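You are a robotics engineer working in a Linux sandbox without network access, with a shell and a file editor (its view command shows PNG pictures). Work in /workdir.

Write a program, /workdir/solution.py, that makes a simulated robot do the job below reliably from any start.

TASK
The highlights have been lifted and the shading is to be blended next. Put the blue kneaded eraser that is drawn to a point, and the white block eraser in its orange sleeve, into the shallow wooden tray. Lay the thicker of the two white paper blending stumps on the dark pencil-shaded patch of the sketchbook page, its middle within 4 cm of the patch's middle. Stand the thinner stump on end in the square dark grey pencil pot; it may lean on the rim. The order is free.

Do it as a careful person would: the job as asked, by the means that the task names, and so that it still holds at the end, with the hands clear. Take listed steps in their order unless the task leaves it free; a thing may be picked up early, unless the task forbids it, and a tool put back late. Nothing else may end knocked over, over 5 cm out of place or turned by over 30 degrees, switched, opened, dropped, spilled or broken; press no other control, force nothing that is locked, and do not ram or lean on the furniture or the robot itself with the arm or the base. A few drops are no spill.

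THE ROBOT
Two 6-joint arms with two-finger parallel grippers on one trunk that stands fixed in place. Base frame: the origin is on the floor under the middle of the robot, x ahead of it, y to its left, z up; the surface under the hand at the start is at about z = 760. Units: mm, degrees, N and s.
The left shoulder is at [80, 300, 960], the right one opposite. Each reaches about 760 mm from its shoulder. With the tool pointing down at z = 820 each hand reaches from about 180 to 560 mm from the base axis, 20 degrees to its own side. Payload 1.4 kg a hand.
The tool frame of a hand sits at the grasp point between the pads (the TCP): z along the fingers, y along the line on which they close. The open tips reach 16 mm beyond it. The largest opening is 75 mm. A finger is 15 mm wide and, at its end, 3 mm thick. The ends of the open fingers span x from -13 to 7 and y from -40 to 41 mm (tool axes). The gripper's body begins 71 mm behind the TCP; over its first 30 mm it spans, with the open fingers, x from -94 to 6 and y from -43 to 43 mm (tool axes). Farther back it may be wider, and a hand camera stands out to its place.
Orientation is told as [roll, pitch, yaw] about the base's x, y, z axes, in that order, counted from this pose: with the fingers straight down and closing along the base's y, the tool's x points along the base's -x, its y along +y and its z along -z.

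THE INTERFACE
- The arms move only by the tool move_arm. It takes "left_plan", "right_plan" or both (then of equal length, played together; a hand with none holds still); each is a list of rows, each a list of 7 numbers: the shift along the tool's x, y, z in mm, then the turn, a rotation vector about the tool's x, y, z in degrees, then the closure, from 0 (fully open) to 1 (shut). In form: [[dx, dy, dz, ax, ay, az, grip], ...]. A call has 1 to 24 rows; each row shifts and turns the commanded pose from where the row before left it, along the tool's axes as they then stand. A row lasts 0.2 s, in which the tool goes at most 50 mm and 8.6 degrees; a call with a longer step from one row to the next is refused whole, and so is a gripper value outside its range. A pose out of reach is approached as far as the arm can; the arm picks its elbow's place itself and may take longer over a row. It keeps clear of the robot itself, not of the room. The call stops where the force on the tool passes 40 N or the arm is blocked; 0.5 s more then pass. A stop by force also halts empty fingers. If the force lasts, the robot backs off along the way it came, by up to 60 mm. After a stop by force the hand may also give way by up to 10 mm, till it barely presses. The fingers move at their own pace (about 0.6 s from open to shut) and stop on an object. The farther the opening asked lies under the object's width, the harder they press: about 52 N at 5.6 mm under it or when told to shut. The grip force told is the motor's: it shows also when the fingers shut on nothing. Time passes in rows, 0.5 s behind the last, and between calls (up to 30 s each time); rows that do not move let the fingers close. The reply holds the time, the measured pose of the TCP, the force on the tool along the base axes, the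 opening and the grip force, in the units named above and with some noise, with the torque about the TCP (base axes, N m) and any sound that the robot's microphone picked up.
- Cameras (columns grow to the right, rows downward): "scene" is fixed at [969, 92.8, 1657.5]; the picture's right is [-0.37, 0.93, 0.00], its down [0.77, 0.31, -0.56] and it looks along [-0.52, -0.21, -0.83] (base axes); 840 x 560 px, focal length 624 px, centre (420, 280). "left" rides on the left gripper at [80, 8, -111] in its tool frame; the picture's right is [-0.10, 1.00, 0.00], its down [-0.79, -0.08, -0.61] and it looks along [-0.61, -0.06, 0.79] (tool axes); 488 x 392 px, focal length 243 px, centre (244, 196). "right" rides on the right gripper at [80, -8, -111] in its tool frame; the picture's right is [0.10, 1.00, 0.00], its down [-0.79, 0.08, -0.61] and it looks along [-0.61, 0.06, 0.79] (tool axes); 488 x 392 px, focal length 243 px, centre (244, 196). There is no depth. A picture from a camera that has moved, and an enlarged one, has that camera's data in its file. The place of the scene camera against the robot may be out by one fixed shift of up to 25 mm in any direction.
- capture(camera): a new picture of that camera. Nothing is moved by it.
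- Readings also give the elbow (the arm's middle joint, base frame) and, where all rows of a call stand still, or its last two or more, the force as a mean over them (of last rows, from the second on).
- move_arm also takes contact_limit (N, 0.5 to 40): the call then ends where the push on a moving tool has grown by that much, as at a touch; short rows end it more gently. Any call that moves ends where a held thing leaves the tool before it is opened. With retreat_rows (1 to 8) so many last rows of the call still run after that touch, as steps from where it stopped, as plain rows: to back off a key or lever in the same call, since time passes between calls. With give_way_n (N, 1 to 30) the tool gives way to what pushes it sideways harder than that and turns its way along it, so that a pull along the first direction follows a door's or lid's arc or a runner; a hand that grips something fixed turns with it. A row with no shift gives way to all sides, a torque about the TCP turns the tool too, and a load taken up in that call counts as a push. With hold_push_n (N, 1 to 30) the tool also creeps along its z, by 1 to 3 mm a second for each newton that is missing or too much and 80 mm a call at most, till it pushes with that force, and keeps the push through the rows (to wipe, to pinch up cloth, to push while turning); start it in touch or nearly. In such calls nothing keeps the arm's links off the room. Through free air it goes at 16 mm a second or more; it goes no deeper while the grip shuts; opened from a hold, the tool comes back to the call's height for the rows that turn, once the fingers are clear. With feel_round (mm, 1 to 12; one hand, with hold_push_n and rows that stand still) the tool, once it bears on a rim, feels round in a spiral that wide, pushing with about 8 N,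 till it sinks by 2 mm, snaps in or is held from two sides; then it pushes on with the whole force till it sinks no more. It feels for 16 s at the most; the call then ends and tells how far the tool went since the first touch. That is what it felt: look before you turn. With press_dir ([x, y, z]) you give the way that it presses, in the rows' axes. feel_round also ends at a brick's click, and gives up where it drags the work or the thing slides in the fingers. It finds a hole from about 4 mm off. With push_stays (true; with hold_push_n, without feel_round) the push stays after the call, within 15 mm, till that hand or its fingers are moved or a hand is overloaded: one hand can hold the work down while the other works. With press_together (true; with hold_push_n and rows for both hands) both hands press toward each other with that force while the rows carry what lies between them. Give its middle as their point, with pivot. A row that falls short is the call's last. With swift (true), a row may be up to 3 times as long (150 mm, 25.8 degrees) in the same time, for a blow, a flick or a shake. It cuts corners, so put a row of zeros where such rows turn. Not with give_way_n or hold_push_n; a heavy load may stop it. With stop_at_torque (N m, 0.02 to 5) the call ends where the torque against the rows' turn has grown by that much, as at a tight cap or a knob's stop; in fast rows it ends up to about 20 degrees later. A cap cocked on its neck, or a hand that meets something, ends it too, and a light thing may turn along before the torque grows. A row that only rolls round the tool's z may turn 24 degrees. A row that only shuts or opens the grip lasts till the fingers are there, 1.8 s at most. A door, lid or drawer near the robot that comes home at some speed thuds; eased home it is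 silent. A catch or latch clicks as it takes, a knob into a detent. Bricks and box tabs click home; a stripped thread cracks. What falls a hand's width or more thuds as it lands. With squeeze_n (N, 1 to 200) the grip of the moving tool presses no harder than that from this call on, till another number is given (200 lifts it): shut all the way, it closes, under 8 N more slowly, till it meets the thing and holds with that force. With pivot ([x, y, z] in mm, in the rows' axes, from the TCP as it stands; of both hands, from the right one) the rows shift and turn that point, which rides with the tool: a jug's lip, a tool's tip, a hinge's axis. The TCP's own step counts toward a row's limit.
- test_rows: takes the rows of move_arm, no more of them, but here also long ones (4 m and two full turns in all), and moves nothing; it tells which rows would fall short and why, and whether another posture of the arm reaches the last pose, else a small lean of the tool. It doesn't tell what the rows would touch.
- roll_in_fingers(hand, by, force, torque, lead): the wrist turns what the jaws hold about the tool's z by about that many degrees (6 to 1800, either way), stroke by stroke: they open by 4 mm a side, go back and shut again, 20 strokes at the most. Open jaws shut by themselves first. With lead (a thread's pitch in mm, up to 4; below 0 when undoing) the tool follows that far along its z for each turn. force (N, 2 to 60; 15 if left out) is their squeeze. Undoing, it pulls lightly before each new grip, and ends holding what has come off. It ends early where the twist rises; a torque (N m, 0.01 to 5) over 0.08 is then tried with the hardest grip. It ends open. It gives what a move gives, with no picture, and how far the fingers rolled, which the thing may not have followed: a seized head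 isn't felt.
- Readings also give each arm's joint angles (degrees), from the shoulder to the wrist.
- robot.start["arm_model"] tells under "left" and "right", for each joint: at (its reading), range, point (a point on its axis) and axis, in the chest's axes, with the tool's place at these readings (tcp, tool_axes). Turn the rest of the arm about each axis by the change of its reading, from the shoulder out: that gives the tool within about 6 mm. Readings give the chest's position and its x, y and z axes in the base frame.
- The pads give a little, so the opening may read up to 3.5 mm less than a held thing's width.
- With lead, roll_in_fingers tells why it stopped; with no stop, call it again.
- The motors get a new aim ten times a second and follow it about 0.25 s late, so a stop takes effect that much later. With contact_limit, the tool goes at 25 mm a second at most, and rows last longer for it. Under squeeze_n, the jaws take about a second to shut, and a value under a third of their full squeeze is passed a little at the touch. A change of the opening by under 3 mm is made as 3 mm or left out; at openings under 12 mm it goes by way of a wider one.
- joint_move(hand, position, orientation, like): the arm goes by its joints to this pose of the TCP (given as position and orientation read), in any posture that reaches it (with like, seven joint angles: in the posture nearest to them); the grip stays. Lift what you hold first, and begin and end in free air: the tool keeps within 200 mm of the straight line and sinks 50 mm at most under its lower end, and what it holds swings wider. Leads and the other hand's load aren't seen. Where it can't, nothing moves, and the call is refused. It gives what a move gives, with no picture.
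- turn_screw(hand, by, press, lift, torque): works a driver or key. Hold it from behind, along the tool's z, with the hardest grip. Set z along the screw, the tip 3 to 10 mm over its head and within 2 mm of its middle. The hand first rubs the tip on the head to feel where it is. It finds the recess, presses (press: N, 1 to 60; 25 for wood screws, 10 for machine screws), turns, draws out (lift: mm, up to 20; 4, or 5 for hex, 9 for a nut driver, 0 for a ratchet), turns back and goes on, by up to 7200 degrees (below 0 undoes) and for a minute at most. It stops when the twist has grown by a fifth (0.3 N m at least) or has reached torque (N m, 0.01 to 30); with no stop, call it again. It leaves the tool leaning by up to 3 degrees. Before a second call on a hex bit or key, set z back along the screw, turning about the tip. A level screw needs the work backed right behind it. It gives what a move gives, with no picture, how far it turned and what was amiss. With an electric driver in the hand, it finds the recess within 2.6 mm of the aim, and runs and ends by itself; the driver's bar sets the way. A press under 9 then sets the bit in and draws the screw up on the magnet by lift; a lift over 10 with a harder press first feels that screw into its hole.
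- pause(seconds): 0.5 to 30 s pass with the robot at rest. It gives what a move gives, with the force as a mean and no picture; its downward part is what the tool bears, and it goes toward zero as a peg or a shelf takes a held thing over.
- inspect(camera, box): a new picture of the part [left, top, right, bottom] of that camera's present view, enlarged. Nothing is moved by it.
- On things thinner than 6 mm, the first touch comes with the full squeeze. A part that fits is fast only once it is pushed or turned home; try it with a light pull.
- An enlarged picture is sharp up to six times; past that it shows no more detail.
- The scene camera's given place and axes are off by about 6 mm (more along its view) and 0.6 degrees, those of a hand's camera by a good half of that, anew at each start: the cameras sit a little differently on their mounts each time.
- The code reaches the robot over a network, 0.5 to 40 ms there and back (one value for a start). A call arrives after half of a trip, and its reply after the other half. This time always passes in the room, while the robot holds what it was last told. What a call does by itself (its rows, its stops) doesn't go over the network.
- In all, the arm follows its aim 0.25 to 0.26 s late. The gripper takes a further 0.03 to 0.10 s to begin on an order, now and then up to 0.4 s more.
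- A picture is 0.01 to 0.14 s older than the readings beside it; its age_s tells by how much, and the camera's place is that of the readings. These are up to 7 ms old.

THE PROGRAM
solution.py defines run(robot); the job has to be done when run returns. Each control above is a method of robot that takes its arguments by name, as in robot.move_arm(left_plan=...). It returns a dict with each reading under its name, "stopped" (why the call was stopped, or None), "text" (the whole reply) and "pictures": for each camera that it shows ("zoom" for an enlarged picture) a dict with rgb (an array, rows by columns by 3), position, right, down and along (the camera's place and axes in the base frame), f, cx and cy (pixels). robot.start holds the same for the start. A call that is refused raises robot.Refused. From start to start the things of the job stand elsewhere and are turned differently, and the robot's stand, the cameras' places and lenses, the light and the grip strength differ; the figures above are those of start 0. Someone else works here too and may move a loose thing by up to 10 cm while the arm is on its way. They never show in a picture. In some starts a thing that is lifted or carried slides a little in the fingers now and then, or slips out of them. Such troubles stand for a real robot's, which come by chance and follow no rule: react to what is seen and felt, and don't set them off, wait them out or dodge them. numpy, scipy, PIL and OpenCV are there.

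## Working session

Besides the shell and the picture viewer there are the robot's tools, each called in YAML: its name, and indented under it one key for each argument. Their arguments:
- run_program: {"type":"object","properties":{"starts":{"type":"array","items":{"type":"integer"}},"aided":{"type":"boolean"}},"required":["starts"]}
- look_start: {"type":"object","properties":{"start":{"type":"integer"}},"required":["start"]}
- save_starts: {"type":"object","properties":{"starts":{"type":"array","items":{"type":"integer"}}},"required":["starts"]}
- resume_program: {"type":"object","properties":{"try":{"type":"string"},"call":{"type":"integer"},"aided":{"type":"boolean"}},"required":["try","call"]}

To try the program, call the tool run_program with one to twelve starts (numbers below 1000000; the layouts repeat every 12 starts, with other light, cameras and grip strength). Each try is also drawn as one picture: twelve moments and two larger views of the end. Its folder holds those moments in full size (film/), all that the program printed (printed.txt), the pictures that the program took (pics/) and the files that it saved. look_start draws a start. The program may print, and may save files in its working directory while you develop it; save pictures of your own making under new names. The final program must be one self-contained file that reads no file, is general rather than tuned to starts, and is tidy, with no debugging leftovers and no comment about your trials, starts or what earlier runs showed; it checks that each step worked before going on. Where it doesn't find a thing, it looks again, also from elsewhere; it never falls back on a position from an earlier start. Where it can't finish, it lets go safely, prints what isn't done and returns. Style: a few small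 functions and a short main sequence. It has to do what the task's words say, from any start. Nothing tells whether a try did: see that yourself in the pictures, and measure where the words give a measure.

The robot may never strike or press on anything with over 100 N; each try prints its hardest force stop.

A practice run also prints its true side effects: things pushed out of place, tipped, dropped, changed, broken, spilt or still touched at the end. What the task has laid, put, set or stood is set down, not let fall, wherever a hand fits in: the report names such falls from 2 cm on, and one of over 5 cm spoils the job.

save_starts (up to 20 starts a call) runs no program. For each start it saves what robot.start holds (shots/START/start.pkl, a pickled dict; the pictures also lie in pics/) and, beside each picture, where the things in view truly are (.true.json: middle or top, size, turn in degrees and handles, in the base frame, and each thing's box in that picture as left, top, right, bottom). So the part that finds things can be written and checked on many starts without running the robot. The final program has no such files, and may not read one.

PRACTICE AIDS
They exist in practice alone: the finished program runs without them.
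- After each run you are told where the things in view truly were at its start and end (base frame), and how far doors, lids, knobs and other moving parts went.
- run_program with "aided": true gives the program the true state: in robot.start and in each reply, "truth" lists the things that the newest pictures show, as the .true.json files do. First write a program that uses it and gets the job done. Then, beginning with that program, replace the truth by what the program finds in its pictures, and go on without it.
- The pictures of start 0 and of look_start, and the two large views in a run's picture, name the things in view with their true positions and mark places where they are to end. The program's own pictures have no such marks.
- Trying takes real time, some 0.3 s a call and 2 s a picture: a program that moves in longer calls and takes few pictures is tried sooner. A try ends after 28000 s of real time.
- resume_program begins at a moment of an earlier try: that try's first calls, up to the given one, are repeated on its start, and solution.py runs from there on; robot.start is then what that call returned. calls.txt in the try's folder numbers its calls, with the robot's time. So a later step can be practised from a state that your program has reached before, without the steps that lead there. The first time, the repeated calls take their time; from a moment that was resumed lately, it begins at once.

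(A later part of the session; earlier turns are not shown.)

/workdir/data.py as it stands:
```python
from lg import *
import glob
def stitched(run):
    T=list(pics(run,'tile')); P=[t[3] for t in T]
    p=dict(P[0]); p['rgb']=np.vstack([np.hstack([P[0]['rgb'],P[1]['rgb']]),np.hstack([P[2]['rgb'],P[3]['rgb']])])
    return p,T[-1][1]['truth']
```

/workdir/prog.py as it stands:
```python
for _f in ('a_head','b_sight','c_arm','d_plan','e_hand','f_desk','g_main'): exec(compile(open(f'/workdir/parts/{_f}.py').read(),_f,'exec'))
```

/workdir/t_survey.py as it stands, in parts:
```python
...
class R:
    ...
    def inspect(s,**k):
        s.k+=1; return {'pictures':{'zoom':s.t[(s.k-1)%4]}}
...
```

```bash
cd /workdir; cat parts/f_desk.py parts/g_main.py; cat parts/x_dev.py parts/x_thick.py
```

```text
# ---------------------------------------------------------------- keeping track of the desk

LOOKOUT_JOINTS = [np.array([swing, 12.0, 100.0, 55.0, 90.0, 0.0]) for swing in (-5, 25, 55)]


class Desk:
    """Where the things are, in the frame in which the hands move."""

    def __init__(self, robot):
        self.robot = robot
        self.tint = tint_of(robot.start["pictures"]["scene"])
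        page = page_of(View(robot.start["pictures"]["scene"], self.tint))
        self.hands = {side: Hand(robot, side, page, self.tint) for side in MIRROR}
        self.things, self.view, self.outline = {}, None, None
        self.laid, self.arrived = set(), set()  # let go at its goal; seen there
        self.surveyed = set()  # placed by the scene camera alone
        self.doubted = []  # sightings that have not led to a grip
        self.tried = {name: [] for name in GOALS}  # grips that have not brought a thing to its goal
        self.shift, self.shifts = np.zeros(2), []  # how far the scene camera is out

    def obstacles(self, name):
        filled = name != "thin stump" and "thin stump" in self.arrived
        return [replace(thing, name="filled pot") if thing.name == "pot" and filled else thing
                for thing in self.things.values() if thing.name not in (name, "patch")]

    def overview(self):
        """The scene camera's picture, put together from four enlarged quarters."""
        rows, columns = np.array(self.robot.start["pictures"]["scene"]["rgb"].shape[:2]) // 2
        tiles = [[self.robot.inspect(camera="scene", box=[int(edge) for edge in (left, top, left + columns, top + rows)])
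                  ["pictures"]["zoom"] for left in (0, columns)] for top in (0, rows)]
        rgb = np.vstack([np.hstack([tile["rgb"] for tile in row]) for row in tiles])
        return View({**tiles[0][0], "rgb": rgb, "position": tiles[0][0]["position"] + np.append(self.shift, 0)}, self.tint)

    def reframe(self, shift):
        for thing in self.things.values():
            thing.xy = thing.xy + shift - self.shift
        self.shift = shift

    def settle(self):
        """Go back from what the last posture saw to what all postures agree on."""
        if self.shifts:
            self.reframe(np.median(self.shifts, 0))

    def locate(self, view, name, middle=DESK, reach=400, lenience=1.0):
        """The best sighting of a thing on the table, or None. What is known to be another thing does not count."""
        found = find(view, name, np.append(middle[:2], FLOOR), reach, 4, self.outline)
        if name == "thin stump" and (twin := self.things.get("thick stump")):
            apart = [60, 18] if view is self.view else [90, 45]
            found = [thing for thing in found if (abs(twin.local(thing.xy)) > apart).any()]
        for thing in found:
            if name in GOALS and "headphones" in self.things:
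                thing.score *= ramp(norm(thing.xy - self.things["headphones"].xy), 60, 150)
            if view is self.view:
                thing.score *= 0.9 ** sum(other.name == name and norm(other.xy - thing.xy) < 40 for other in self.doubted)
        best = max(found, key=lambda thing: thing.score, default=None)
        return best if best and best.score > LOOKS[name].least * lenience else None

    def at_goal(self, thing):
        goal = self.things.get(GOALS[thing.name])
        if goal is None or goal.name == "pot":
            return False
        if goal.name == "patch":
            return norm(thing.xy - goal.xy) < 27
        return (abs(goal.local(thing.xy)) < np.array(goal.size[:2]) / 2 - 12).all()

    def survey(self):
        """With the arms out of the way, find every thing and see which have arrived."""
        for hand in self.hands.values():
            with suppress(Setback):
                hand.park()
        self.settle()
        self.view = view = self.overview()
        self.outline = table_outline(view)
        self.surveyed = set()
        for name in ("headphones", "tray", "patch", "pot"):
            self.enter(self.locate(view, name))
        pot = self.things.get("pot")
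        filled = bool(pot and self.tried["thin stump"] and pot_is_filled(view, pot))
        if pot:
            view.hide(pot.corners(TABLE, TABLE + pot.size[2]))
        for name, goal in GOALS.items():
            self.things.pop(name, None)
            seen = None
            if name in self.laid and goal != "pot":
                seen = sight(view, replace(self.things[goal], name=name, floor=FLOOR), 75, lenience=0.55)
            if not (seen and self.at_goal(seen)):
                seen = self.locate(view, name, lenience=1.4 if goal == "pot" and name in self.laid else 1)
            self.enter(seen)
        self.arrived = {name for name, goal in GOALS.items()
                        if (self.at_goal(self.things[name]) if name in self.things else goal == "pot" and filled)}

    def enter(self, seen):
        if seen:
            self.things[seen.name] = seen
            self.surveyed.add(seen.name)

    def is_done(self, name):
        """What fell into its place is laid again, unless it is out of the fingers' way in the pot."""
        return name in self.arrived and (name in self.laid or GOALS[name] == "pot")

    def search(self, name):
        """Look over the table with the hands' cameras for a thing that the scene camera does not show."""
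        for hand in self.hands.values():
            for joints in LOOKOUT_JOINTS:
                hand.travel(*pose_for(hand.side, joints))
                view = hand.view()
                for other in self.obstacles(name):
                    if other.size[2] > 50:
                        view.hide(other.corners(TABLE, TABLE + other.size[2]))
                if seen := self.locate(view, name, hand.position, 300):
                    self.things[name] = seen
                    return
            hand.park()
        self.doubted.clear()
        raise Setback(f"the {name} is nowhere to be seen")

    def check(self, hand, name):
        """Look at a thing with a hand's camera; returns the camera's place if the thing is where it was thought."""
        known, view = self.things[name], hand.view()
        near, best = recognise(view, known), self.locate(view, name, known.xy, 130)
        seen = turned_like(best, known) if best and (near is None or best.score > 1.4 * near.score) else near
        if seen is None:
            raise Setback(f"the {name} is not where it was")
        offset = seen.xy - known.xy
        in_place = norm(offset) < (35 if self.shifts else 50) and abs(seen.yaw - known.yaw) < 25
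        if in_place and name in self.surveyed and norm(self.shift + offset) < 60:
            self.reframe(self.shift + offset)
            self.shifts.append(self.shift)
        self.surveyed.discard(name)
        self.things[name] = seen
        return view.origin if in_place else None


# ---------------------------------------------------------------- the job

SQUEEZE = {"kneaded eraser": 1, "block eraser": 15, "thick stump": 20, "thin stump": 20}  # putty keeps every dent
GAP_WHEN_HELD = {"kneaded eraser": (14.5, 28), "block eraser": (9, 26), "thick stump": (8.8, 14), "thin stump": (5.3, 8.8)}
POT_ENTRY = 116.0  # the foot is looked at once more this far above the pot's floor
POT_CORNER = 39.0  # how far towards a corner the stump is held where it passes the rim
ROUNDS, ATTEMPTS = 2, 5


def places_for(desk, name):
    """Where a thing may end, and from what height it is brought down there."""
    thing, goal = desk.things[name], desk.things[GOALS[name]]
    if goal.name == "pot":
        return standing_places(thing, goal, desk.view.origin), POT_APPROACH
    return goal_places(thing, goal, desk.obstacles(name)), CARRY_HEIGHT


def halfway_places(desk, name):
    """Free places on the cloth from which the thing can be taken to its goal with a plain grip."""
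    thing, obstacles = desk.things[name], desk.obstacles(name)
    onward, grip = choose_grip(thing, *places_for(desk, name), obstacles, anywhere=True)
    middles, spots = square(DESK, 300, 25), []
    middles = middles[(desk.outline.find_simplex(middles[:, None, :2] + np.transpose(oval(170, 170))) >= 0).all(-1)]
    footprint = np.meshgrid(np.linspace(-1, 1, 11) * (thing.size[0] / 2 + 25), np.linspace(-40, 40, 7))
    for yaw in range(0, 360, 20) if grip else ():
        free = np.nan_to_num(cloth(desk.view.prober(middles, heading(yaw), False)(*footprint, 0))).mean(-1)
        position, axes = grip.pose(Thing(name, np.zeros(2), yaw))
        costs = 20 * (1 - free) + strain(grip.side, middles * [1, 1, 0] + position, axes[None], 32, obstacles)
        spots += [(middles[i, :2], yaw + flip, onward + costs[i])
                  for i in np.argsort(costs)[:12] if free[i] > 0.9 for flip in (0, 180)]
    return lying_places(thing, spots, obstacles) if spots else None


def plan(desk, name, failed):
    """A grip for the thing, and places to lay it halfway if its goal is awkward to reach in one go."""
    thing, obstacles = desk.things[name], desk.obstacles(name)
    cost, grip = choose_grip(thing, *places_for(desk, name), obstacles, failed)
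    if cost > 3.5 and (halfway := halfway_places(desk, name)):
        detour, other_grip = choose_grip(thing, halfway, CARRY_HEIGHT, obstacles, failed)
        if detour + 0.5 < cost:
            return other_grip, halfway
    if grip is None:
        raise Setback(f"neither hand can take the {name} there")
    return grip, None


def approach(desk, name):
    """Bring a hand over the thing, planning anew if it has been moved meanwhile."""
    failed = list(desk.tried[name])
    for _ in range(4):
        grip, halfway = plan(desk, name, failed)
        desk.tried[name] = failed + [grip]
        hand = desk.hands[grip.side]
        for other in desk.hands.values():
            if other is not hand:
                other.park()
        hand.travel(*grip.look_pose(desk.things[name]))
        eye = desk.check(hand, name)
        thing = desk.things[name]
        if eye is not None and joint_room(grip.side, *grip.pose(thing)) > 2:
            return hand, grip, eye, halfway
    raise Setback(f"the {name} does not stay within reach")


def pick(hand, thing, grip, eye):
    """Come down over the thing, steering by the hand's camera, feel for what it lies on, and take it."""
    hand.set_gap(thing.size[1] + SPARE_GAP, squeeze_n=SQUEEZE[thing.name])
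    confirmed = False
    for height in (75, 45, 24):
        position, axes = grip.pose(thing)
        hand.lower_to(above(hand.side, position, axes, height), axes)
        view = hand.view()
        seen = sight(view, thing, 15, lenience=0.78, aligned=True)
        if seen and (abs(thing.local(seen.xy)) < [24, 12]).all():
            thing, eye, confirmed = seen, view.origin, True
    if not confirmed:
        raise Setback(f"from close by, the {thing.name} does not show under the fingers")
    error = hand.touch_along(*grip.pose(thing), thing.at(thing.floor + thing.size[2] / 2) - eye,
                             leeway=0.2 * thing.size[0] * thing.axis)
    thing = replace(thing, xy=thing.xy + error[:2], floor=thing.floor + error[2])
    source = hand.position, hand.axes
    narrowest, widest = GAP_WHEN_HELD[thing.name]
    hand.shut()
    if hand.gap > widest:  # fingertips that still bear on the floor can stall a light squeeze
        hand.rise(1.5)
        hand.shut()
    if not narrowest < hand.gap < widest:
        raise Setback(f"the fingers did not close on the {thing.name}")
    middle, axes = held_at(*source, thing)
    hand.load = Load((middle, axes), middle + np.outer(np.linspace(-0.5, 0.5, 7), axes[:, 0] * thing.size[0]), source)
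    hand.rise(CARRY_HEIGHT)


def destination(desk, hand, name, places, rise):
    _, position, axes = best_place(hand.side, hand.load.held, places, rise, desk.obstacles(name), hand.axes)
    if position is None:
        raise Setback(f"the hand cannot set the {name} down there")
    return position, axes


def lay(desk, hand, name):
    """Look at the goal from over its near end, and set the thing down on it."""
    for _ in range(4):
        position, axes = destination(desk, hand, name, *places_for(desk, name))
        lookout = desk.things[GOALS[name]].at(position[2] + CARRY_HEIGHT) + 35 * axes[:, 0] * [1, 1, 0]
        if not np.isfinite(strain(hand.side, lookout, axes, 30, desk.obstacles(name))):
            lookout = position + CARRY_HEIGHT * UP
        hand.travel(lookout, axes, desk.obstacles(name))
        if desk.check(hand, GOALS[name]) is not None:
            return hand.set_down(*destination(desk, hand, name, *places_for(desk, name)), desk.obstacles(name))
    raise Setback(f"the {GOALS[name]} does not stay in place")


def sight_pot(desk, view):
    return sight(view, replace(desk.things["pot"], floor=TABLE), 130, lenience=0.75)


def hover_over_pot(desk, hand, name):
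    """Hold the stump upright over the pot; returns the pose that stands it inside, and a view of both."""
    for _ in range(4):
        position, axes = destination(desk, hand, name, *places_for(desk, name))
        hand.travel(position + POT_APPROACH * UP, axes, desk.obstacles(name))
        hand.reach(position + POT_APPROACH * UP, axes)
        known, view = desk.things["pot"], desk.overview()
        if (seen := sight_pot(desk, view)) is None:
            break
        desk.things["pot"] = seen
        if norm(seen.xy - known.xy) < 15:
            return position + np.append(seen.xy - known.xy, 0), axes, view
    raise Setback("the pot is not where it was")


def stand(desk, hand, name):
    """Steer the stump's foot into the pot by the scene camera, and let go once it bears on the bottom."""
    planned, axes, view = hover_over_pot(desk, hand, name)
    foot, top = sorted(hand.load.points[[0, -1]], key=lambda end: (axes @ end)[2])
    upward = (top - foot) / norm(top - foot)
    position = planned
    for height in (POT_APPROACH, POT_ENTRY):
        if height == POT_ENTRY:
            hand.lower_to(position + height * UP, axes)
            view = desk.overview()
            if (seen := sight_pot(desk, view)) and norm(seen.xy - desk.things["pot"].xy) > 20:
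                raise Setback("the pot has been moved")
        if (error := foot_error(view, hand.position + hand.axes @ foot, hand.axes @ upward)) is not None:
            position = planned - error
            hand.reach(position + height * UP, axes)
    # Let go far from the corner, the stump would topple onto the rim and its foot would skid.
    lean = axes @ upward * [1, 1, 0]
    hand.lower_to(position + 36 * UP, axes)
    hand.touch_along(position, axes, desk.things["pot"].at(TABLE + POT_ENTRY) - view.origin,
                     onward=lean * (POT_CORNER / norm(lean) - SIZES["pot"][2]))
    hand.rise(1)
    hand.let_go(lift=8)  # fingers that open at the rim would drag the pot


def transfer(desk, name):
    for needed in (GOALS[name], name):
        if needed not in desk.things:
            desk.search(needed)
    desk.doubted.append(replace(desk.things[name]))
    hand, grip, eye, halfway = approach(desk, name)
    pick(hand, desk.things[name], grip, eye)
    desk.laid.discard(name)
    desk.doubted.clear()
    desk.settle()
    if not halfway and np.isinf(best_place(hand.side, hand.load.held, *places_for(desk, name), desk.obstacles(name))[0]):
        halfway = halfway_places(desk, name)
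    if halfway:
        hand.set_down(*destination(desk, hand, name, halfway, CARRY_HEIGHT), desk.obstacles(name))
        desk.tried[name].clear()
    else:
        (stand if GOALS[name] == "pot" else lay)(desk, hand, name)
        desk.laid.add(name)


def back_off(desk, name):
    """After a setback, put back what a hand still holds, and lift it clear."""
    for hand in desk.hands.values():
        with suppress(Setback):
            if hand.load:
                hand.set_gap(0)
                hand.rise(max(0, TABLE + 140 - (hand.position + hand.load.points @ hand.axes.T)[:, 2].min()))
                hand.set_down(*hand.load.source, desk.obstacles(name))
        with suppress(Setback):
            if hand.load or hand.position[2] < TABLE + 100:
                hand.let_go()


def run(robot):
    desk = Desk(robot)
    desk.survey()
    for _, name, _ in product(range(ROUNDS), GOALS, range(ATTEMPTS)):
        if desk.is_done(name):
            continue
        try:
            transfer(desk, name)
        except Setback as setback:
            print(f"Setback with the {name}: {setback}")
            back_off(desk, name)
        desk.survey()
    for name, goal in GOALS.items():
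        print(f"The {name} is at the {goal}." if name in desk.arrived else f"Not done: the {name} is not at the {goal}.")
# dev only
import pickle, sys, time
LOG=[]; LAST={}
NAMES={'kneaded eraser':'pointed kneaded eraser','block eraser':'white block eraser','thick stump':'thick blending stump','thin stump':'thin blending stump','tray':'wooden tool tray','pot':'pencil pot','book':'sketchbook','phone':'mobile phone'}
DBG=open('dbg.txt','w'); CUR=['']
def dbg(*a): print(len(LOG)-1,*a,file=DBG,flush=True)
def stack():
    f=sys._getframe(2); o=[]
    while f and f.f_code.co_name!='run':
        if f.f_code.co_name[0] not in '<_' and f.f_code.co_name not in('f','w','keep'): o.append(f.f_code.co_name)
        f=f.f_back
    return '/'.join(o[::-1])
class Spy:
    def __init__(s,r): s.r=r; s.start=r.start; s.Refused=r.Refused; s.keep('start',{},r.start)
    def keep(s,n,k,rep):
        T={t['name']:t for t in rep.get('truth') or []}
        for a,b in NAMES.items():
            if b in T:
                t={x:y for x,y in T[b].items() if x not in('name','size')}
                if a in LAST and a!=CUR[0] and norm(np.subtract(t['centre'],LAST[a]['centre']))>4: dbg('MOVED',a,np.subtract(t['centre'],LAST[a]['centre']),stack())
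                LAST[a]=t
        LOG.append(dict(call=n,args=k,tag=stack()+':'+CUR[0],truth=dict(LAST),reply={a:b for a,b in rep.items() if a not in('truth','text')}))
        if rep.get('stopped'): dbg('STOP',rep['stopped'],stack())
    def __getattr__(s,n):
        def f(**k):
            rep=getattr(s.r,n)(**k); s.keep(n,k,rep); return rep
        return f
def tell(t):
    if t is None: return 'None'
    if t.name in LAST:
        T=LAST[t.name]; u=Thing(t.name,np.array(T['centre'][:2]),T.get('yaw',t.yaw)); d=u.local(t.xy)
        return f'{t.name[:5]} {t.score:.2f} ({d[0]:.0f},{d[1]:.0f},{(t.yaw-u.yaw+45)%90-45:.0f})'
    return f'{t.name[:5]} {t.score:.2f} {t.xy.round()} {t.yaw:.0f}'
def wrap(owner,name,after):
    g=getattr(owner,name) if owner else globals()[name]
    def w(*a,**k):
        r=g(*a,**k); after(r,*a,**k); return r
    if owner: setattr(owner,name,w)
    else: globals()[name]=w
wrap(None,'sight',lambda r,v,t,*a,**k: 'recognise' in stack() or dbg(' sight',stack().split('/')[-1],tell(r)))
wrap(None,'recognise',lambda r,v,t: dbg(' recog',tell(r),r and r.floor-FLOOR))
wrap(None,'foot_error',lambda r,v,f,a: dbg(' foot',None if r is None else r.round(),f.round(),LAST.get('thin stump')))
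wrap(None,'plan',lambda r,d,n,f: dbg('plan',n,*vars(r[0]).values(),'RELAY' if r[1] else ''))
wrap(Desk,'survey',lambda r,d: dbg('survey',d.shift.round(),sorted(x[:5] for x in d.arrived),'|'.join(tell(t) for t in d.things.values())))
wrap(Hand,'touch_down',lambda r,h,p,a: dbg(' touch',(h.position-p).round(),h.gap))
wrap(None,'pick',lambda r,h,*a: dbg(' gap',h.gap))
_transfer=transfer
def transfer(desk,name):
    CUR[0]=name
    try: _transfer(desk,name)
    except Setback as e: dbg('SETBACK',e); raise
_run=run
def run(robot):
    try: _run(Spy(robot))
    finally:
        for n in GOALS:
            if n in LAST:
                T=LAST[n]; g=LAST.get(GOALS[n])
                dbg('end',n,Thing('tray',np.array(g['centre'][:2]),g['yaw']).local(T['centre']).round() if g else T['centre'],T['centre'][2],T.get('foot_top_z'))
        pickle.dump(LOG,open('log.pkl','wb'))
# dev only: thick stump alone, with close pictures round the grip
_isdone=Desk.is_done
Desk.is_done=lambda d,n: n!='thick stump' or _isdone(d,n) or bool(PICKED)
PICKED=[]; ROUNDS,ATTEMPTS=1,2
def peek(h,tag):
    v=View(h.robot.start['pictures']['scene'],np.ones(3)); u=v.pixels(h.position[None])[0]
    r=h.robot.r.inspect(camera='scene',box=[int(u[0]-60),int(u[1]-40),int(u[0]+60),int(u[1]+40)])
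    q=h.robot.r.capture(camera=h.side)
    T={t['name']:t for t in r['truth']+q['truth']}.get('thick blending stump')
    cv2.imwrite(f'peek{len(LOG):03d}{tag}.png',np.hstack([cv2.resize(r['pictures']['zoom']['rgb'],(450,300)),cv2.resize(q['pictures'][h.side]['rgb'][90:240,170:320],(300,300))])[...,::-1])
    dbg(' PEEK',tag,h.position.round(),h.gap,T and (T['centre'],T['yaw'],T['tilt']))
_shut=Hand.shut
def shut(h):
    peek(h,'a')
    try: _shut(h)
    finally: peek(h,'b')
Hand.shut=shut
wrap(None,'pick',lambda r,h,*a: (peek(h,'c'),PICKED.append(1)))
lay=lambda d,h,n: None
```

```bash
cd /workdir; ls runs | tail -20; ls runs/047_start4012; cat runs/047_start4012/printed.txt; wc -l runs/047_start4012/calls.txt; grep -n "squeeze" runs/047_start4012/calls.txt | cut -c1-200; sed -n 1,5p runs/047_start4012/calls.txt | cut -c1-250
```

```text
046_start4008
046_start4009
046_start4010
046_start4011
047_start4012
047_start4013
047_start4014
047_start4015
047_start4016
047_start4017
047_start4018
047_start4019
047_start4020
047_start4021
047_start4022
047_start4023
048_start2044
048_start2068
048_start2140
048_start4012
calls.txt
film
film.png
pics
printed.txt
solution.py
Setback with the thick stump: stopped in row 1 (right hand): the held thing left the tool; the commanded pose is now the measured one
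Setback with the thick stump: the fingers did not close on the thick stump
Setback with the thick stump: neither hand can take the thick stump there
Setback with the thick stump: neither hand can take the thick stump there
Setback with the thick stump: neither hand can take the thick stump there
Setback with the thick stump: neither hand can take the thick stump there
Setback with the thick stump: neither hand can take the thick stump there
Setback with the thick stump: neither hand can take the thick stump there
Setback with the thick stump: neither hand can take the thick stump there
Setback with the thick stump: the thick stump is nowhere to be seen
The kneaded eraser is at the tray.
The block eraser is at the tray.
Not done: the thick stump is not at the patch.
The thin stump is at the pot.
276 runs/047_start4012/calls.txt
1 4.7 s move_arm
2 9.2 s move_arm
3 9.3 s inspect
4 9.3 s inspect
5 9.4 s inspect
```

```bash
cd /workdir; awk '{printf "%s:%s:%s ", $1,$2,$4} END{print ""}' runs/047_start4012/calls.txt | sed 's/move_arm/m/g; s/inspect/i/g; s/capture/C/g' | fold -w 200 | sed -n 1,16p; ls runs/047_start4012/pics | tr '\n' ' ' | cut -c1-1500; cat runs/048_start4012/dbg.txt; cat runs/048_start2044/dbg.txt
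```

```text
1:4.7:m 2:9.2:m 3:9.3:i 4:9.3:i 5:9.4:i 6:9.5:i 7:26.9:m 8:28.0:m 9:28.1:C 10:31.2:m 11:33.2:m 12:34.2:m 13:34.3:C 14:35.5:m 15:36.3:m 16:36.3:C 17:37.4:m 18:38.3:m 19:38.3:C 20:39.2:m 21:40.3:m 22:41
.1:m 23:41.8:m 24:42.7:m 25:43.8:m 26:45.0:m 27:46.1:m 28:46.9:m 29:47.6:m 30:48.4:m 31:49.1:m 32:52.3:m 33:53.6:m 34:55.6:m 35:57.9:m 36:58.0:C 37:60.5:m 38:61.6:m 39:62.4:m 40:63.1:m 41:63.9:m 42:64
.6:m 43:65.4:m 44:66.1:m 45:67.7:m 46:69.2:m 47:72.4:m 48:77.7:m 49:79.9:m 50:79.9:i 51:80.0:i 52:80.0:i 53:80.1:i 54:95.9:m 55:97.3:m 56:97.3:C 57:101.2:m 58:102.5:m 59:103.3:m 60:103.3:C 61:104.6:m 
62:105.3:m 63:105.4:C 64:106.4:m 65:107.2:m 66:107.2:C 67:108.1:m 68:108.8:m 69:109.6:m 70:110.3:m 71:111.1:m 72:111.8:m 73:112.6:m 74:113.3:m 75:114.1:m 76:117.0:m 77:118.4:m 78:120.2:m 79:123.9:m 80
:124.0:C 81:126.6:m 82:127.6:m 83:128.5:m 84:129.3:m 85:130.0:m 86:130.8:m 87:131.5:m 88:132.3:m 89:133.1:m 90:133.8:m 91:134.6:m 92:135.4:m 93:137.0:m 94:138.3:m 95:141.5:m 96:146.8:m 97:148.0:m 98:1
48.0:i 99:148.1:i 100:148.1:i 101:148.2:i 102:166.5:m 103:167.8:m 104:167.9:C 105:174.4:m 106:175.8:m 107:176.5:m 108:176.5:C 109:178.1:m 110:179.1:m 111:179.1:C 112:180.1:m 113:180.2:C 114:181.6:m 11
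5:182.5:m 116:183.3:m 117:184.0:m 118:184.9:m 119:185.6:m 120:186.4:m 121:187.2:m 122:188.3:m 123:189.1:m 124:190.0:m 125:191.0:m 126:191.7:m 127:192.5:m 128:193.2:m 129:195.8:m 130:197.4:m 131:198.9:
m 132:201.9:m 133:207.2:m 134:208.4:m 135:208.4:i 136:208.5:i 137:208.6:i 138:208.6:i 139:227.2:m 140:228.6:m 141:228.6:C 142:235.4:m 143:236.8:m 144:237.7:m 145:237.8:C 146:239.2:m 147:240.2:m 148:24
0.2:C 149:241.4:m 150:242.3:m 151:242.4:C 152:243.4:m 153:244.7:m 154:245.5:m 155:246.3:m 156:247.1:m 157:250.2:m 158:251.6:m 159:253.2:m 160:254.7:m 161:257.9:m 162:263.2:m 163:264.4:m 164:264.4:i 16
5:264.4:i 166:264.5:i 167:264.6:i 168:276.2:i 169:276.3:i 170:276.4:i 171:276.4:i 172:288.0:i 173:288.1:i 174:288.1:i 175:288.2:i 176:300.7:i 177:300.7:i 178:300.8:i 179:300.8:i 180:317.3:m 181:320.3:
m 182:320.3:C 183:326.4:m 184:328.4:m 185:329.1:m 186:329.2:C 187:330.8:m 188:331.6:m 189:331.6:C 190:332.8:m 191:333.6:m 192:333.6:C 193:334.7:m 194:335.4:m 195:336.2:m 196:336.9:m 197:337.7:m 198:34
0.6:m 199:342.0:m 200:343.9:m 201:349.0:m 202:349.7:m 203:349.8:i 204:349.8:i 205:349.9:i 206:349.9:i 207:351.4:m 208:352.9:m 209:353.7:m 210:353.7:i 211:353.8:i 212:353.9:i 213:353.9:i 214:355.5:m 21
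5:357.6:m 216:358.4:m 217:359.4:m 218:360.2:m 219:361.2:m 220:361.9:m 221:362.7:m 222:363.5:m 223:364.5:m 224:365.6:m 225:366.6:m 226:367.5:m 227:368.3:m 228:369.2:m 229:370.0:m 230:370.7:m 231:372.1:
m 232:373.1:m 233:374.4:m 234:377.4:m 235:382.7:m 236:383.9:m 237:383.9:i 238:384.0:i 239:384.0:i 240:384.1:i 241:395.8:i 242:395.9:i 243:395.9:i 244:396.0:i 245:408.5:i 246:408.6:i 247:408.6:i 248:40
8.7:i 249:421.1:i 250:421.1:i 251:421.2:i 252:421.2:i 253:433.2:i 254:433.3:i 255:433.3:i 256:433.4:i 257:447.5:m 258:447.5:C 259:450.2:m 260:450.2:C 261:453.5:m 262:453.6:C 263:459.4:m 264:461.8:m 26
5:465.9:m 266:466.0:C 267:469.4:m 268:469.4:C 269:473.2:m 270:473.2:C 271:479.3:m 272:481.6:m 273:481.6:i 274:481.7:i 275:481.8:i 276:481.8:i 
000_left.json 000_left.png 000_right.json 000_right.png 000_scene.json 000_scene.png 004_zoom.json 004_zoom.png 005_zoom.json 005_zoom.png 006_zoom.json 006_zoom.png 007_zoom.json 007_zoom.png 011_left.json 011_left.png 016_left.json 016_left.png 019_left.json 019_left.png 023_left.json 023_left.png 043_left.json 043_left.png 060_zoom.json 060_zoom.png 061_zoom.json 061_zoom.png 062_zoom.json 062_zoom.png 063_zoom.json 063_zoom.png 067_right.json 067_right.png 072_right.json 072_right.png 075_right.json 075_right.png 079_right.json 079_right.png 095_right.json 095_right.png 116_zoom.json 116_zoom.png 117_zoom.json 117_zoom.png 118_zoom.json 118_zoom.png 119_zoom.json 119_zoom.png 123_right.json 123_right.png 128_right.json 128_right.png 131_right.json 131_right.png 133_right.json 133_right.png 158_zoom.json 158_zoom.png 159_zoom.json 159_zoom.png 160_zoom.json 160_zoom.png 161_zoom.json 161_zoom.png 165_right.json 165_right.png 169_right.json 169_right.png 173_right.json 173_right.png 176_right.json 176_right.png 190_zoom.json 190_zoom.png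 191_zoom.json 191_zoom.png 192_zoom.json 192_zoom.png 193_zoom.json 193_zoom.png 194_zoom.json 194_zoom.png 196_zoom.json 196_zoom.png 197_zoom.json 197_zoom.png 198_zoom.json 198_zoom.png 199_zoom.json 199_zoom.png 200_zoom.json 200_zoom.png 201_zoom.json 201_zoom.png 202_zoom.json 202_zoom.png 203_zoom.json 203_zoom.png 205_zoom.json 205_zoom.png 206_zoom.json 206_zoom.png 207_zoom.json 207_zoom.png 211_left.json 211_left.png 215_left.jso
6 survey [0. 0.] [] headp 0.78 [588. 304.] -15|tray 1.00 (26,-15,1)|patch 1.00 [617. 108.] 83|pot 0.81 (-17,17,1)|knead 1.00 (15,9,0)|block 1.00 (12,27,-1)|thick 0.90 (-6,-13,-0)|thin  0.81 (21,-24,0)
6 plan thick stump right 50 0 46 0 
9  recog thick 0.69 (-23,-13,3) 8.0
13  sight pick thick 0.77 (-24,-11,3)
16  sight pick thick 0.47 (-28,-10,3)
19  sight pick None
23  touch [3. 1. 7.] 36.0
31  touch [ 2.  1. -0.] 36.0
31  PEEK a [630. -17. 792.] 36.0 ([688.0, -24.0, 771.0], 179.0, 0)
33  PEEK b [630. -16. 792.] 10.7 ([688.0, -25.0, 771.0], 180.0, 0)
34  gap 10.7
34  PEEK c [630. -16. 838.] 10.7 ([687.0, -26.0, 815.0], 179.0, 0)
40  sight survey thick 0.35 (26,-121,-19)
40 survey [17. -0.] [] headp 0.77 [600. 310.] -2|tray 1.00 (27,-32,1)|patch 1.00 [634. 109.] 82|pot 0.83 (-18,34,1)|knead 1.00 (-30,-2,0)|block 1.00 (28,31,-2)|thick 0.89 (-25,-12,-1)|thin  0.79 (16,-40,-1)
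40 end kneaded eraser [ 238. -119.] 773.0 None
40 end block eraser [ 14. 135.] 766.0 [760.0, 773.0]
40 end thick stump [686.0, -26.0, 771.0] 771.0 [766.0, 777.0]
40 end thin stump [ 196. -213.] 764.0 [760.0, 768.0]
6 survey [0. 0.] [] headp 0.95 [540. 328.] -15|tray 1.00 (13,-1,0)|patch 1.00 [607. 107.] 83|pot 0.89 (-15,5,1)|knead 1.00 (4,10,0)|block 1.00 (-2,16,-2)|thick 0.91 (3,-8,-0)|thin  0.84 (18,-7,-1)
6 plan thick stump right 50 0 40 6 
9  recog thick 0.79 (-13,-13,4) 16.0
13  sight pick thick 0.74 (-10,-11,4)
16  sight pick thick 0.53 (-9,-10,4)
19  sight pick thick 0.51 (-16,-12,6)
21 MOVED phone [5. 6. 0.] transfer/transfer/pick/touch_along/touch_down/reach/follow/play
25  touch [ 5.  1. -1.] 36.1
25  PEEK a [645. -19. 795.] 36.1 ([694.0, -22.0, 772.0], 179.0, 14)
27  PEEK b [643. -19. 794.] 10.8 ([694.0, -22.0, 771.0], -178.0, 1)
28  gap 10.8
28  PEEK c [643. -19. 850.] 10.8 ([692.0, -23.0, 827.0], -178.0, 1)
34  sight survey thick 0.35 (36,-127,-16)
34 survey [16.  4.] ['thick'] headp 0.91 [551. 330.] -8|tray 1.00 (20,-16,1)|patch 0.94 [626. 112.] 83|pot 0.92 (-20,22,1)|knead 1.00 (21,10,0)|block 1.00 (12,24,-1)|thick 0.35 (36,-127,-16)|thin  0.85 (23,-23,0)
34 end kneaded eraser [ 238. -119.] 773.0 None
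34 end block eraser [ 14. 135.] 766.0 [760.0, 773.0]
34 end thick stump [691.0, -23.0, 771.0] 771.0 [766.0, 777.0]
34 end thin stump [ 196. -213.] 764.0 [760.0, 768.0]
```

```bash
cd /workdir
cat > /tmp/probe_sq.py <<'EOF'
import numpy as np, cv2
SQ=SQVAL
def run(robot):
    out=[]
    def peek(tag):
        r=robot.inspect(camera='scene',box=[330,350,470,440])
        q=robot.capture(camera='right')
        T={t['name']:t for t in r['truth']+q['truth']}.get('thick blending stump')
        print(tag,q['right_position'],q['right_orientation'],q['right_finger_gap'],q['right_force'],T and (T['centre'],T['yaw'],T['tilt']))
        out.append(np.hstack([cv2.resize(r['pictures']['zoom']['rgb'],(560,360)),cv2.resize(q['pictures']['right']['rgb'][90:240,170:320],(360,360))]))
    peek('a')
    for i in range(3):
        r=robot.move_arm(right_plan=[[0,0,0,0,0,0,1]]*4,squeeze_n=SQ); print(r['stopped'],r['right_finger_gap'],r['right_grip_force'])
    peek('b')
    cv2.imwrite('peek.png',np.vstack(out)[...,::-1])
EOF
sed 's/SQVAL/20/' /tmp/probe_sq.py > solution.py
```

```text
(no output)
```

resume_program:
  try: "047_start4012"
  call: 128
  aided: true

```text
start 4012: the program crashed; ended at 193 s after 2 calls; force stops 0; side effects: sketchbook is still touched; picture: runs/049_start4012/film.png
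truly, at the start (base frame, mm): pointed kneaded eraser middle [613.0, 102.0, 773.0]; wooden tool tray middle [462.0, -117.0, 769.0], turned 82.0 degrees; white block eraser middle [330.0, -84.0, 766.0], turned -16.0 degrees; thick blending stump middle [685.0, -25.0, 771.0], turned 178.0 degrees; sketchbook middle [724.0, -20.0, 763.0], turned 177.0 degrees; thin blending stump middle [223.0, -17.0, 764.0], turned 106.0 degrees; pencil pot middle [439.0, 175.0, 809.0], turned -91.0 degrees; plain ear cup middle [580.0, 299.0, 801.0], turned to 0.0 degrees (shut 0.0, open 95.0); folding headphones middle [618.0, 312.0, 784.0], turned -90.0 degrees; sketchbook cover middle [693.0, -450.0, 755.0], turned to -2.0 degrees (shut 180.0, open 0.0); mobile phone middle [745.0, 94.0, 771.0], turned 177.0 degrees; eraser case lid middle [697.0, 580.0, 787.0], turned to -0.0 degrees (shut 0.0, open 120.0); eraser case middle [700.0, 580.0, 773.0], turned -90.0 degrees
truly, at the end (base frame, mm): pointed kneaded eraser middle [488.0, -74.0, 771.0]; wooden tool tray middle [464.0, -116.0, 769.0], turned 82.0 degrees; thick blending stump middle [685.0, -25.0, 771.0], turned 178.0 degrees; sketchbook middle [724.0, -20.0, 763.0], turned 177.0 degrees; thin blending stump middle [223.0, -17.0, 764.0], turned 106.0 degrees; pencil pot middle [439.0, 175.0, 809.0], turned -91.0 degrees; phone volume key middle [704.0, 57.0, 771.0], slid to -0.0 (shut 0.0, open 1.0); phone power key middle [706.0, 84.0, 771.0], slid to -0.0 (shut 0.0, open 1.0); thin paper sheet middle [780.0, -18.0, 765.0], its own corners [[940.0, 182.0, 764.0], [664.0, 211.0, 765.0], [619.0, -225.0, 765.0], [898.0, -226.0, 765.0]], 100% lying open; mobile phone middle [745.0, 94.0, 771.0], turned 177.0 degrees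; plain ear cup middle [580.0, 299.0, 801.0], turned to 0.0 degrees (shut 0.0, open 95.0); folding headphones middle [618.0, 312.0, 784.0], turned -90.0 degrees; plain wooden pencil middle [889.0, 224.0, 763.0], turned 175.0 degrees; round kneaded eraser middle [846.0, 279.0, 769.0]; sketchbook cover middle [693.0, -450.0, 755.0], turned to -2.0 degrees (shut 180.0, open 0.0)
truly, parts that move: plain ear cup turns from 0 (shut) to 95 (open) degrees: 0 at the start, 0 to 0 on the way, 0 at the end; sketchbook cover turns from 180 (shut) to 0 (open) degrees: -2 at the start, -2 to -2 on the way, -2 at the end; eraser case lid turns from 0 (shut) to 120 (open) degrees: -0 at the start, -0 to -0 on the way, -0 at the end; phone volume key slides from 0 (shut) to 1 (open) mm: -0 at the start, -0 to -0 on the way, -0 at the end; phone power key slides from 0 (shut) to 1 (open) mm: -0 at the start, -0 to -0 on the way, -0 at the end
Traceback (most recent call last):
  File "solution.py", line 11, in run
    peek('a')
    ~~~~^^^^^
  File "solution.py", line 9, in peek
    print(tag,q['right_position'],q['right_orientation'],q['right_finger_gap'],q['right_force'],T and (T['centre'],T['yaw'],T['tilt']))
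              ~^^^^^^^^^^^^^^^^^^
KeyError: 'right_position'
```

```bash
cd /workdir; cat > /tmp/probe_sq.py <<'EOF'
import numpy as np, cv2
SQ=SQVAL
def run(robot):
    out=[]
    def peek(tag,s):
        r=robot.inspect(camera='scene',box=[330,350,470,440])
        q=robot.capture(camera='right')
        T={t['name']:t for t in r['truth']+q['truth']}.get('thick blending stump')
        print(tag,s['right_position'],s['right_orientation'],s['right_finger_gap'],s['right_force'],T and (T['centre'],T['yaw'],T['tilt']))
        out.append(np.hstack([cv2.resize(r['pictures']['zoom']['rgb'],(560,360)),cv2.resize(q['pictures']['right']['rgb'][90:240,170:320],(360,360))]))
    peek('a',robot.start)
    for i in range(3):
        r=robot.move_arm(right_plan=[[0,0,0,0,0,0,1]]*4,squeeze_n=SQ); print(r['stopped'],r['right_finger_gap'],r['right_grip_force'])
    peek('b',r)
    cv2.imwrite('peek.png',np.vstack(out)[...,::-1])
EOF
sed 's/SQVAL/20/' /tmp/probe_sq.py > solution.py
```

```text
(no output)
```

resume_program:
  try: "047_start4012"
  call: 128
  aided: true

```text
start 4012: the program ran to its end; ended at 200 s after 7 calls; force stops 0; side effects: thick stump is still touched; picture: runs/050_start4012/film.png
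truly, at the start (base frame, mm): pointed kneaded eraser middle [613.0, 102.0, 773.0]; wooden tool tray middle [462.0, -117.0, 769.0], turned 82.0 degrees; white block eraser middle [330.0, -84.0, 766.0], turned -16.0 degrees; thick blending stump middle [685.0, -25.0, 771.0], turned 178.0 degrees; sketchbook middle [724.0, -20.0, 763.0], turned 177.0 degrees; thin blending stump middle [223.0, -17.0, 764.0], turned 106.0 degrees; pencil pot middle [439.0, 175.0, 809.0], turned -91.0 degrees; plain ear cup middle [580.0, 299.0, 801.0], turned to 0.0 degrees (shut 0.0, open 95.0); folding headphones middle [618.0, 312.0, 784.0], turned -90.0 degrees; sketchbook cover middle [693.0, -450.0, 755.0], turned to -2.0 degrees (shut 180.0, open 0.0); mobile phone middle [745.0, 94.0, 771.0], turned 177.0 degrees; eraser case lid middle [697.0, 580.0, 787.0], turned to -0.0 degrees (shut 0.0, open 120.0); eraser case middle [700.0, 580.0, 773.0], turned -90.0 degrees
truly, at the end (base frame, mm): pointed kneaded eraser middle [488.0, -74.0, 771.0]; wooden tool tray middle [464.0, -116.0, 769.0], turned 82.0 degrees; thick blending stump middle [694.0, -24.0, 779.0], turned 179.0 degrees; sketchbook middle [724.0, -20.0, 763.0], turned 177.0 degrees; thin blending stump middle [223.0, -17.0, 764.0], turned 106.0 degrees; pencil pot middle [439.0, 175.0, 809.0], turned -91.0 degrees; phone volume key middle [704.0, 57.0, 771.0], slid to -0.0 (shut 0.0, open 1.0); phone power key middle [706.0, 84.0, 771.0], slid to -0.0 (shut 0.0, open 1.0); thin paper sheet middle [780.0, -18.0, 765.0], its own corners [[940.0, 182.0, 764.0], [664.0, 210.0, 765.0], [620.0, -225.0, 765.0], [898.0, -226.0, 765.0]], 100% lying open; mobile phone middle [745.0, 94.0, 771.0], turned 177.0 degrees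; plain ear cup middle [580.0, 299.0, 801.0], turned to 0.0 degrees (shut 0.0, open 95.0); folding headphones middle [618.0, 312.0, 784.0], turned -90.0 degrees; plain wooden pencil middle [889.0, 224.0, 763.0], turned 175.0 degrees; round kneaded eraser middle [846.0, 279.0, 769.0]; orange pencil middle [400.0, 900.0, 764.0], turned -90.0 degrees; sketchbook cover middle [693.0, -450.0, 755.0], turned to -2.0 degrees (shut 180.0, open 0.0)
truly, parts that move: plain ear cup turns from 0 (shut) to 95 (open) degrees: 0 at the start, 0 to 0 on the way, 0 at the end; sketchbook cover turns from 180 (shut) to 0 (open) degrees: -2 at the start, -2 to -2 on the way, -2 at the end; eraser case lid turns from 0 (shut) to 120 (open) degrees: -0 at the start, -0 to -0 on the way, -0 at the end; phone volume key slides from 0 (shut) to 1 (open) mm: -0 at the start, -0 to -0 on the way, -0 at the end; phone power key slides from 0 (shut) to 1 (open) mm: -0 at the start, -0 to -0 on the way, -0 at the end
a [613.3, -16.1, 791.5] [0.9, -41.2, 1.7] 36.0 [5.7, 4.2, 0.8] ([685.0, -25.0, 771.0], 178.0, 0)
None 0.0 40.6
None 0.0 41.2
None 0.0 41.0
b [613.0, -16.4, 791.9] [0.8, -41.0, 1.7] 0.0 [0.6, 0.4, 1.6] ([694.0, -24.0, 779.0], 179.0, 8)
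```

View /workdir/runs/050_start4012/peek.png

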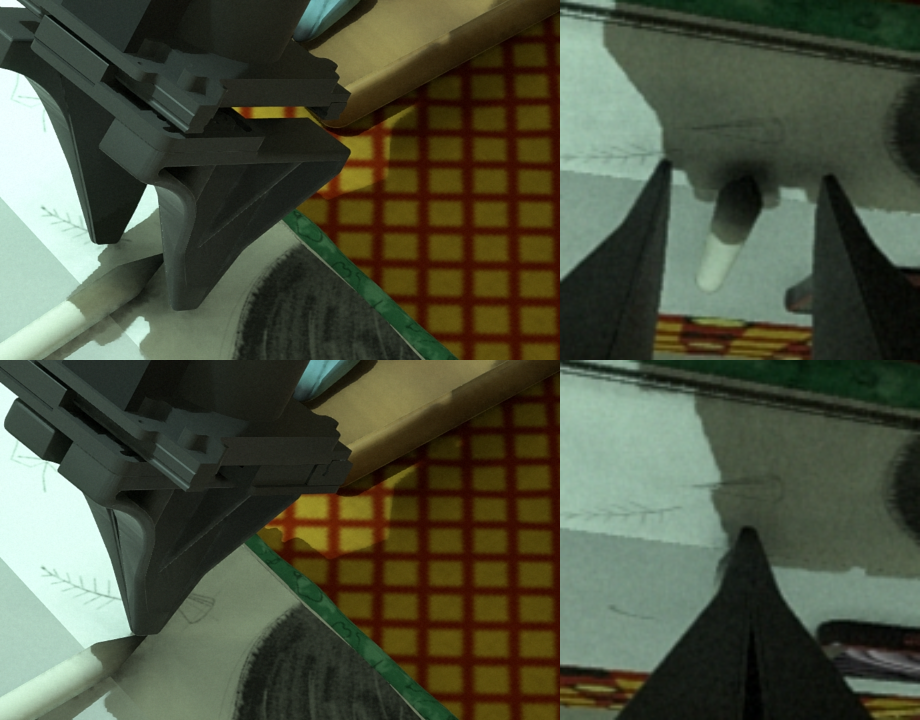

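```bash
cd /workdir; cp /tmp/solution_047.py solution.py; grep -l "out of reach" runs/*/dbg.txt runs/*/printed.txt | tr '\n' ' '; echo; grep -n -A22 "plan thin" runs/037_start2138/dbg.txt | cut -c1-220 | head -70
```

```text
runs/010_start21/dbg.txt runs/011_start23/dbg.txt runs/015_start40/dbg.txt runs/020_start64/dbg.txt runs/034_start2068/dbg.txt runs/037_start2138/dbg.txt runs/037_start2140/dbg.txt runs/005_start4/printed.txt runs/010_start21/printed.txt runs/011_start23/printed.txt runs/015_start40/printed.txt runs/020_start64/printed.txt runs/032_start2020/printed.txt runs/034_start2068/printed.txt runs/037_start2138/printed.txt runs/037_start2140/printed.txt runs/046_start4010/printed.txt runs/047_start4022/printed.txt 
38:146 plan thin stump left -42 180 30 0 
39-149  recog thin  1.00 (6,-12,1) 8.0
40-153  sight pick thin  1.00 (-0,-12,2)
41-156  sight pick thin  1.00 (-4,-12,2)
42-159  sight pick thin  1.00 (-3,-10,2)
43-167  touch [-1.  0. -0.] 32.9
44-170  gap 6.6
45-177  sight sight_pot pot 0.96 (-5,-1,1)
46-177  foot [-6. 13. -6.] [560.  30. 918.] {'centre': [563.0, 53.0, 970.0], 'yaw': -121.0, 'tilt': 79, 'foot_top_z': [905.0, 1034.0]}
47-177 SETBACK a pose is out of reach
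48-192  touch [ 0.  0. -1.] 6.6
49-201  sight survey knead 1.00 (4,4,0)
50-201  sight survey block 1.00 (-3,-4,-3)
51-201  sight survey thick 0.99 (-4,0,1)
52-201 survey [  6. -18.] ['block', 'knead', 'thick'] headp 1.00 [ 744. -153.] -9|tray 0.99 (-3,-11,0)|patch 1.00 [ 332. -194.] 86|pot 0.98 (-8,-0,-1)|knead 1.00 (4,4,0)|block 1.00 (-3,-4,-3)|thick 0.99 (-4,0,1)|thin  1.
53:201 plan thin stump left -42 180 30 -6 
54-204  recog thin  1.00 (8,-12,1) 8.0
55-208  sight pick thin  1.00 (1,-12,2)
56-211  sight pick thin  1.00 (-2,-9,2)
57-214  sight pick thin  1.00 (-3,-8,2)
58-222  touch [-2.  0. -2.] 31.6
59-225  gap 6.5
60-232  sight sight_pot pot 0.96 (0,4,-3)
61-232  foot [-2.  9. -6.] [561.  22. 917.] {'centre': [563.0, 44.0, 970.0], 'yaw': -121.0, 'tilt': 81, 'foot_top_z': [905.0, 1035.0]}
62-239  sight sight_pot pot 0.95 (0,4,-1)
63-239  foot [-6.  3.  1.] [563.  11. 888.] {'centre': [564.0, 33.0, 939.0], 'yaw': -119.0, 'tilt': 81, 'foot_top_z': [874.0, 1004.0]}
64-250  touch [1. 2. 6.] 6.5
65-258  touch [ 1. -0. -1.] 6.5
66-268  sight survey knead 1.00 (3,-2,0)
67-268  sight survey block 1.00 (-0,2,-2)
68-268  sight survey thick 0.90 (4,2,-0)
69-268 survey [  7. -24.] ['block', 'knead', 'thick', 'thin '] headp 1.00 [ 773. -184.] -5|tray 1.00 (-5,-8,-1)|patch 1.00 [ 332. -202.] 85|pot 0.95 (-3,3,1)|knead 1.00 (3,-2,0)|block 1.00 (-0,2,-2)|thick 0.90 (4,2,-0)
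70-268 end kneaded eraser [ 44. -12.] 771.0 None
71-268 end block eraser [-44.  -1.] 770.0 [764.0, 777.0]
72-268 end thick stump [332.0, -207.0, 771.0] 771.0 [763.0, 779.0]
73-268 end thin stump [-25. -14.] 828.0 [763.0, 892.0]
```

```bash
cd /workdir; cat runs/0{3,4}*/printed.txt | grep Setback | sort | uniq -c | sort -rn | cut -c1-170; for d in runs/04[2-7]*; do if grep -q Setback $d/printed.txt; then echo $d $(( ${d##*start} % 12 )) $(grep Setback $d/printed.txt | head -2 | cut -c18-90 | tr '\n' '|'); fi; done
```

```text
      8 Setback with the thin stump: neither hand can take the thin stump there
      7 Setback with the thick stump: neither hand can take the thick stump there
      6 Setback with the thick stump: a pose is out of reach
      4 Setback with the thin stump: the thin stump is not where it was
      4 Setback with the thick stump: the patch is not where it was
      4 Setback with the kneaded eraser: the kneaded eraser is not where it was
      3 Setback with the thin stump: a pose is out of reach
      3 Setback with the kneaded eraser: neither hand can take the kneaded eraser there
      2 Setback with the thin stump: the fingers did not close on the thin stump
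      2 Setback with the thick stump: the hand cannot set the thick stump down there
      2 Setback with the thick stump: stopped in row 1 (right hand): the held thing left the tool; the commanded pose is now the measured one
      2 Setback with the kneaded eraser: the kneaded eraser is nowhere to be seen
      2 Setback with the kneaded eraser: the hand cannot set the kneaded eraser down there
      1 Setback with the thin stump: the thin stump is nowhere to be seen
      1 Setback with the thick stump: the thick stump is nowhere to be seen
      1 Setback with the thick stump: the fingers did not close on the thick stump
      1 Setback with the kneaded eraser: the fingers did not close on the kneaded eraser
      1 Setback with the kneaded eraser: stopped in row 5 (left hand): the force on the tool passed its limit at 40 N (the readings are from after the stop); the commande
      1 Setback with the kneaded eraser: stopped in row 1 (right hand): the held thing left the tool; the commanded pose is now the measured one
runs/042_start3015 3 thick stump: the patch is not where it was|thick stump: the patch is not where it was|
runs/044_start3009 9 thin stump: the fingers did not close on the thin stump|thin stump: neither hand can take the thin stump there|
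runs/046_start4005 9 thin stump: the fingers did not close on the thin stump|
runs/046_start4010 2 thin stump: a pose is out of reach|
runs/047_start4012 4 thick stump: stopped in row 1 (right hand): the held thing left the tool;|thick stump: the fingers did not close on the thick stump|
runs/047_start4018 10 kneaded eraser: the hand cannot set the kneaded eraser down there|
runs/047_start4022 2 thin stump: a pose is out of reach|
```

```bash
cd /workdir; cat t_survey.py; cat t_map.py; cat truth.py; ls shots | tr '\n' ' '
```

```text
from data import *
from prog import *
import time
class R:
    def __init__(s,run):
        LL=L(run); s.start=dict(next(e for e in reversed(LL) if 'left_position' in e['reply'])['reply']); s.start['pictures']=LL[0]['reply']['pictures']
        s.t=[t[3] for t in pics(run,'tile')]; s.k=0; s.T=LL[-1]['truth']
    def inspect(s,**k):
        s.k+=1; return {'pictures':{'zoom':s.t[(s.k-1)%4]}}
if __name__=='__main__':
  for s in sys.argv[1:] or range(120,132):
    r=R(f'009_start{s}'); d=Desk(r); t0=time.time(); d.survey(); t1=time.time()-t0
    d.reframe(np.array(r.T['tray']['centre'][:2])-d.things['tray'].xy); d.shifts=[d.shift]; d.survey()
    print(int(s)%12,f'{t1:.1f}s',d.arrived,' '.join(f'{n[:5]} {t.score:.2f}'+(f' {norm(t.xy-r.T[n]["centre"][:2]):.0f}' if n in r.T else f' {t.xy.round()}') for n,t in d.things.items()))
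    o=''
    for n in GOALS:
        t0=time.time()
        try:
            c,_=choose_grip(d.things[n],*places_for(d,n),d.obstacles(n))
            g,h=plan(d,n,[]); o+=f'   {c:.1f} '+' '.join(map(str,vars(g).values()))
            if h:
                c,p,a=best_place(g.side,held_at(*g.pose(d.things[n]),d.things[n]),h,50,d.obstacles(n)); o+=f' RELAY {c:.1f} {p.round()}'
        except Setback as e: o+=f'   {e}'
        o+=f' {time.time()-t0:.0f}s'
        if n=='kneaded eraser': d.things[n].xy=d.things['tray'].xy+38*d.things['tray'].axis[:2]
    print(o,flush=True)
from prog import *
import sys
from multiprocessing import Pool
def pickable(a):
    name,x,y=a; worst=0; n=0
    for yaw in range(0,180,30):
        t=Thing(name,np.array([x,y],float),yaw); gap=t.size[1]+SPARE_GAP; ok=False
        for values in product(MIRROR, GRIP_SHIFTS[name], (0, 180), (0,20,-10,30,40,46), (0,-12,12)):
            g=Grip(*values); p,ax=g.pose(t)
            st=np.array([p,p+CARRY_HEIGHT*UP,g.look_pose(t)[0]])
            if np.isfinite(strain(g.side,st,ax[None],gap,[]).sum()): ok=True; break
        n+=ok
    return n
def potable(a):
    x,y=a; n=0
    for yaw in (0,30,60):
        t=Thing('thin stump',np.zeros(2),0); pot=Thing('pot',np.array([x,y],float),yaw)
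        c,g=choose_grip(t,standing_places(t,pot,np.array([969,93,1657.])),POT_APPROACH,[pot],anywhere=True)
        n+=g is not None
    return n
if __name__=='__main__':
    X=range(200,801,50); Y=range(0,401,100)
    with Pool(2) as P:
        print('x  ',*['%3d'%x for x in X])
        for name in ('kneaded eraser','block eraser','thick stump','thin stump'):
            print(name,'(of 6 yaws)')
            for y in Y: print('%3d'%y,*['%3d'%v for v in P.map(pickable,[(name,x,y) for x in X])])
        print('pot (of 3 yaws)')
        for y in (0,150,300): print('%3d'%y,*['%3d'%v for v in P.map(potable,[(x,y) for x in X])],flush=True)
import json,pickle,sys
def truth(s):
    T={}
    for c in ('left','right','scene'):
        try: d=json.load(open(f'shots/{s}/pics/000_{c}.true.json'))
        except FileNotFoundError: continue
        for t in d['things']: T[t['name']]=t
    return T
if __name__=='__main__':
  for s in map(int,sys.argv[1:]):
    T=truth(s); st=pickle.load(open(f'shots/{s}/start.pkl','rb'))
    o=f'{s:3d} '
    for n,a in (('pointed kneaded eraser','kn'),('wooden tool tray','tray'),('white block eraser','blk'),('thick blending stump','thick'),('thin blending stump','thin'),('pencil pot','pot'),('sketchbook','book'),('mobile phone','ph')):
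        t=T.get(n)
        o+=f"{a}:"+(','.join(str(int(x)) for x in t['centre'])+(f"/{int(t['yaw'])}" if 'yaw' in t else '') if t else '-')+' '
    p=st['pictures']['scene']
    print(o); print('     cam',p['position'],p['f'],'L',st['left_position'],'R',st['right_position'],st['chest position'], [ (n,T[n]['size']) for n in ('wooden tool tray','white block eraser','thick blending stump','thin blending stump','pencil pot') if n in T] if s<3 else '')
0 1 10 11 12 13 14 15 16 17 18 19 2 3 4 5 6 7 8 9 
```

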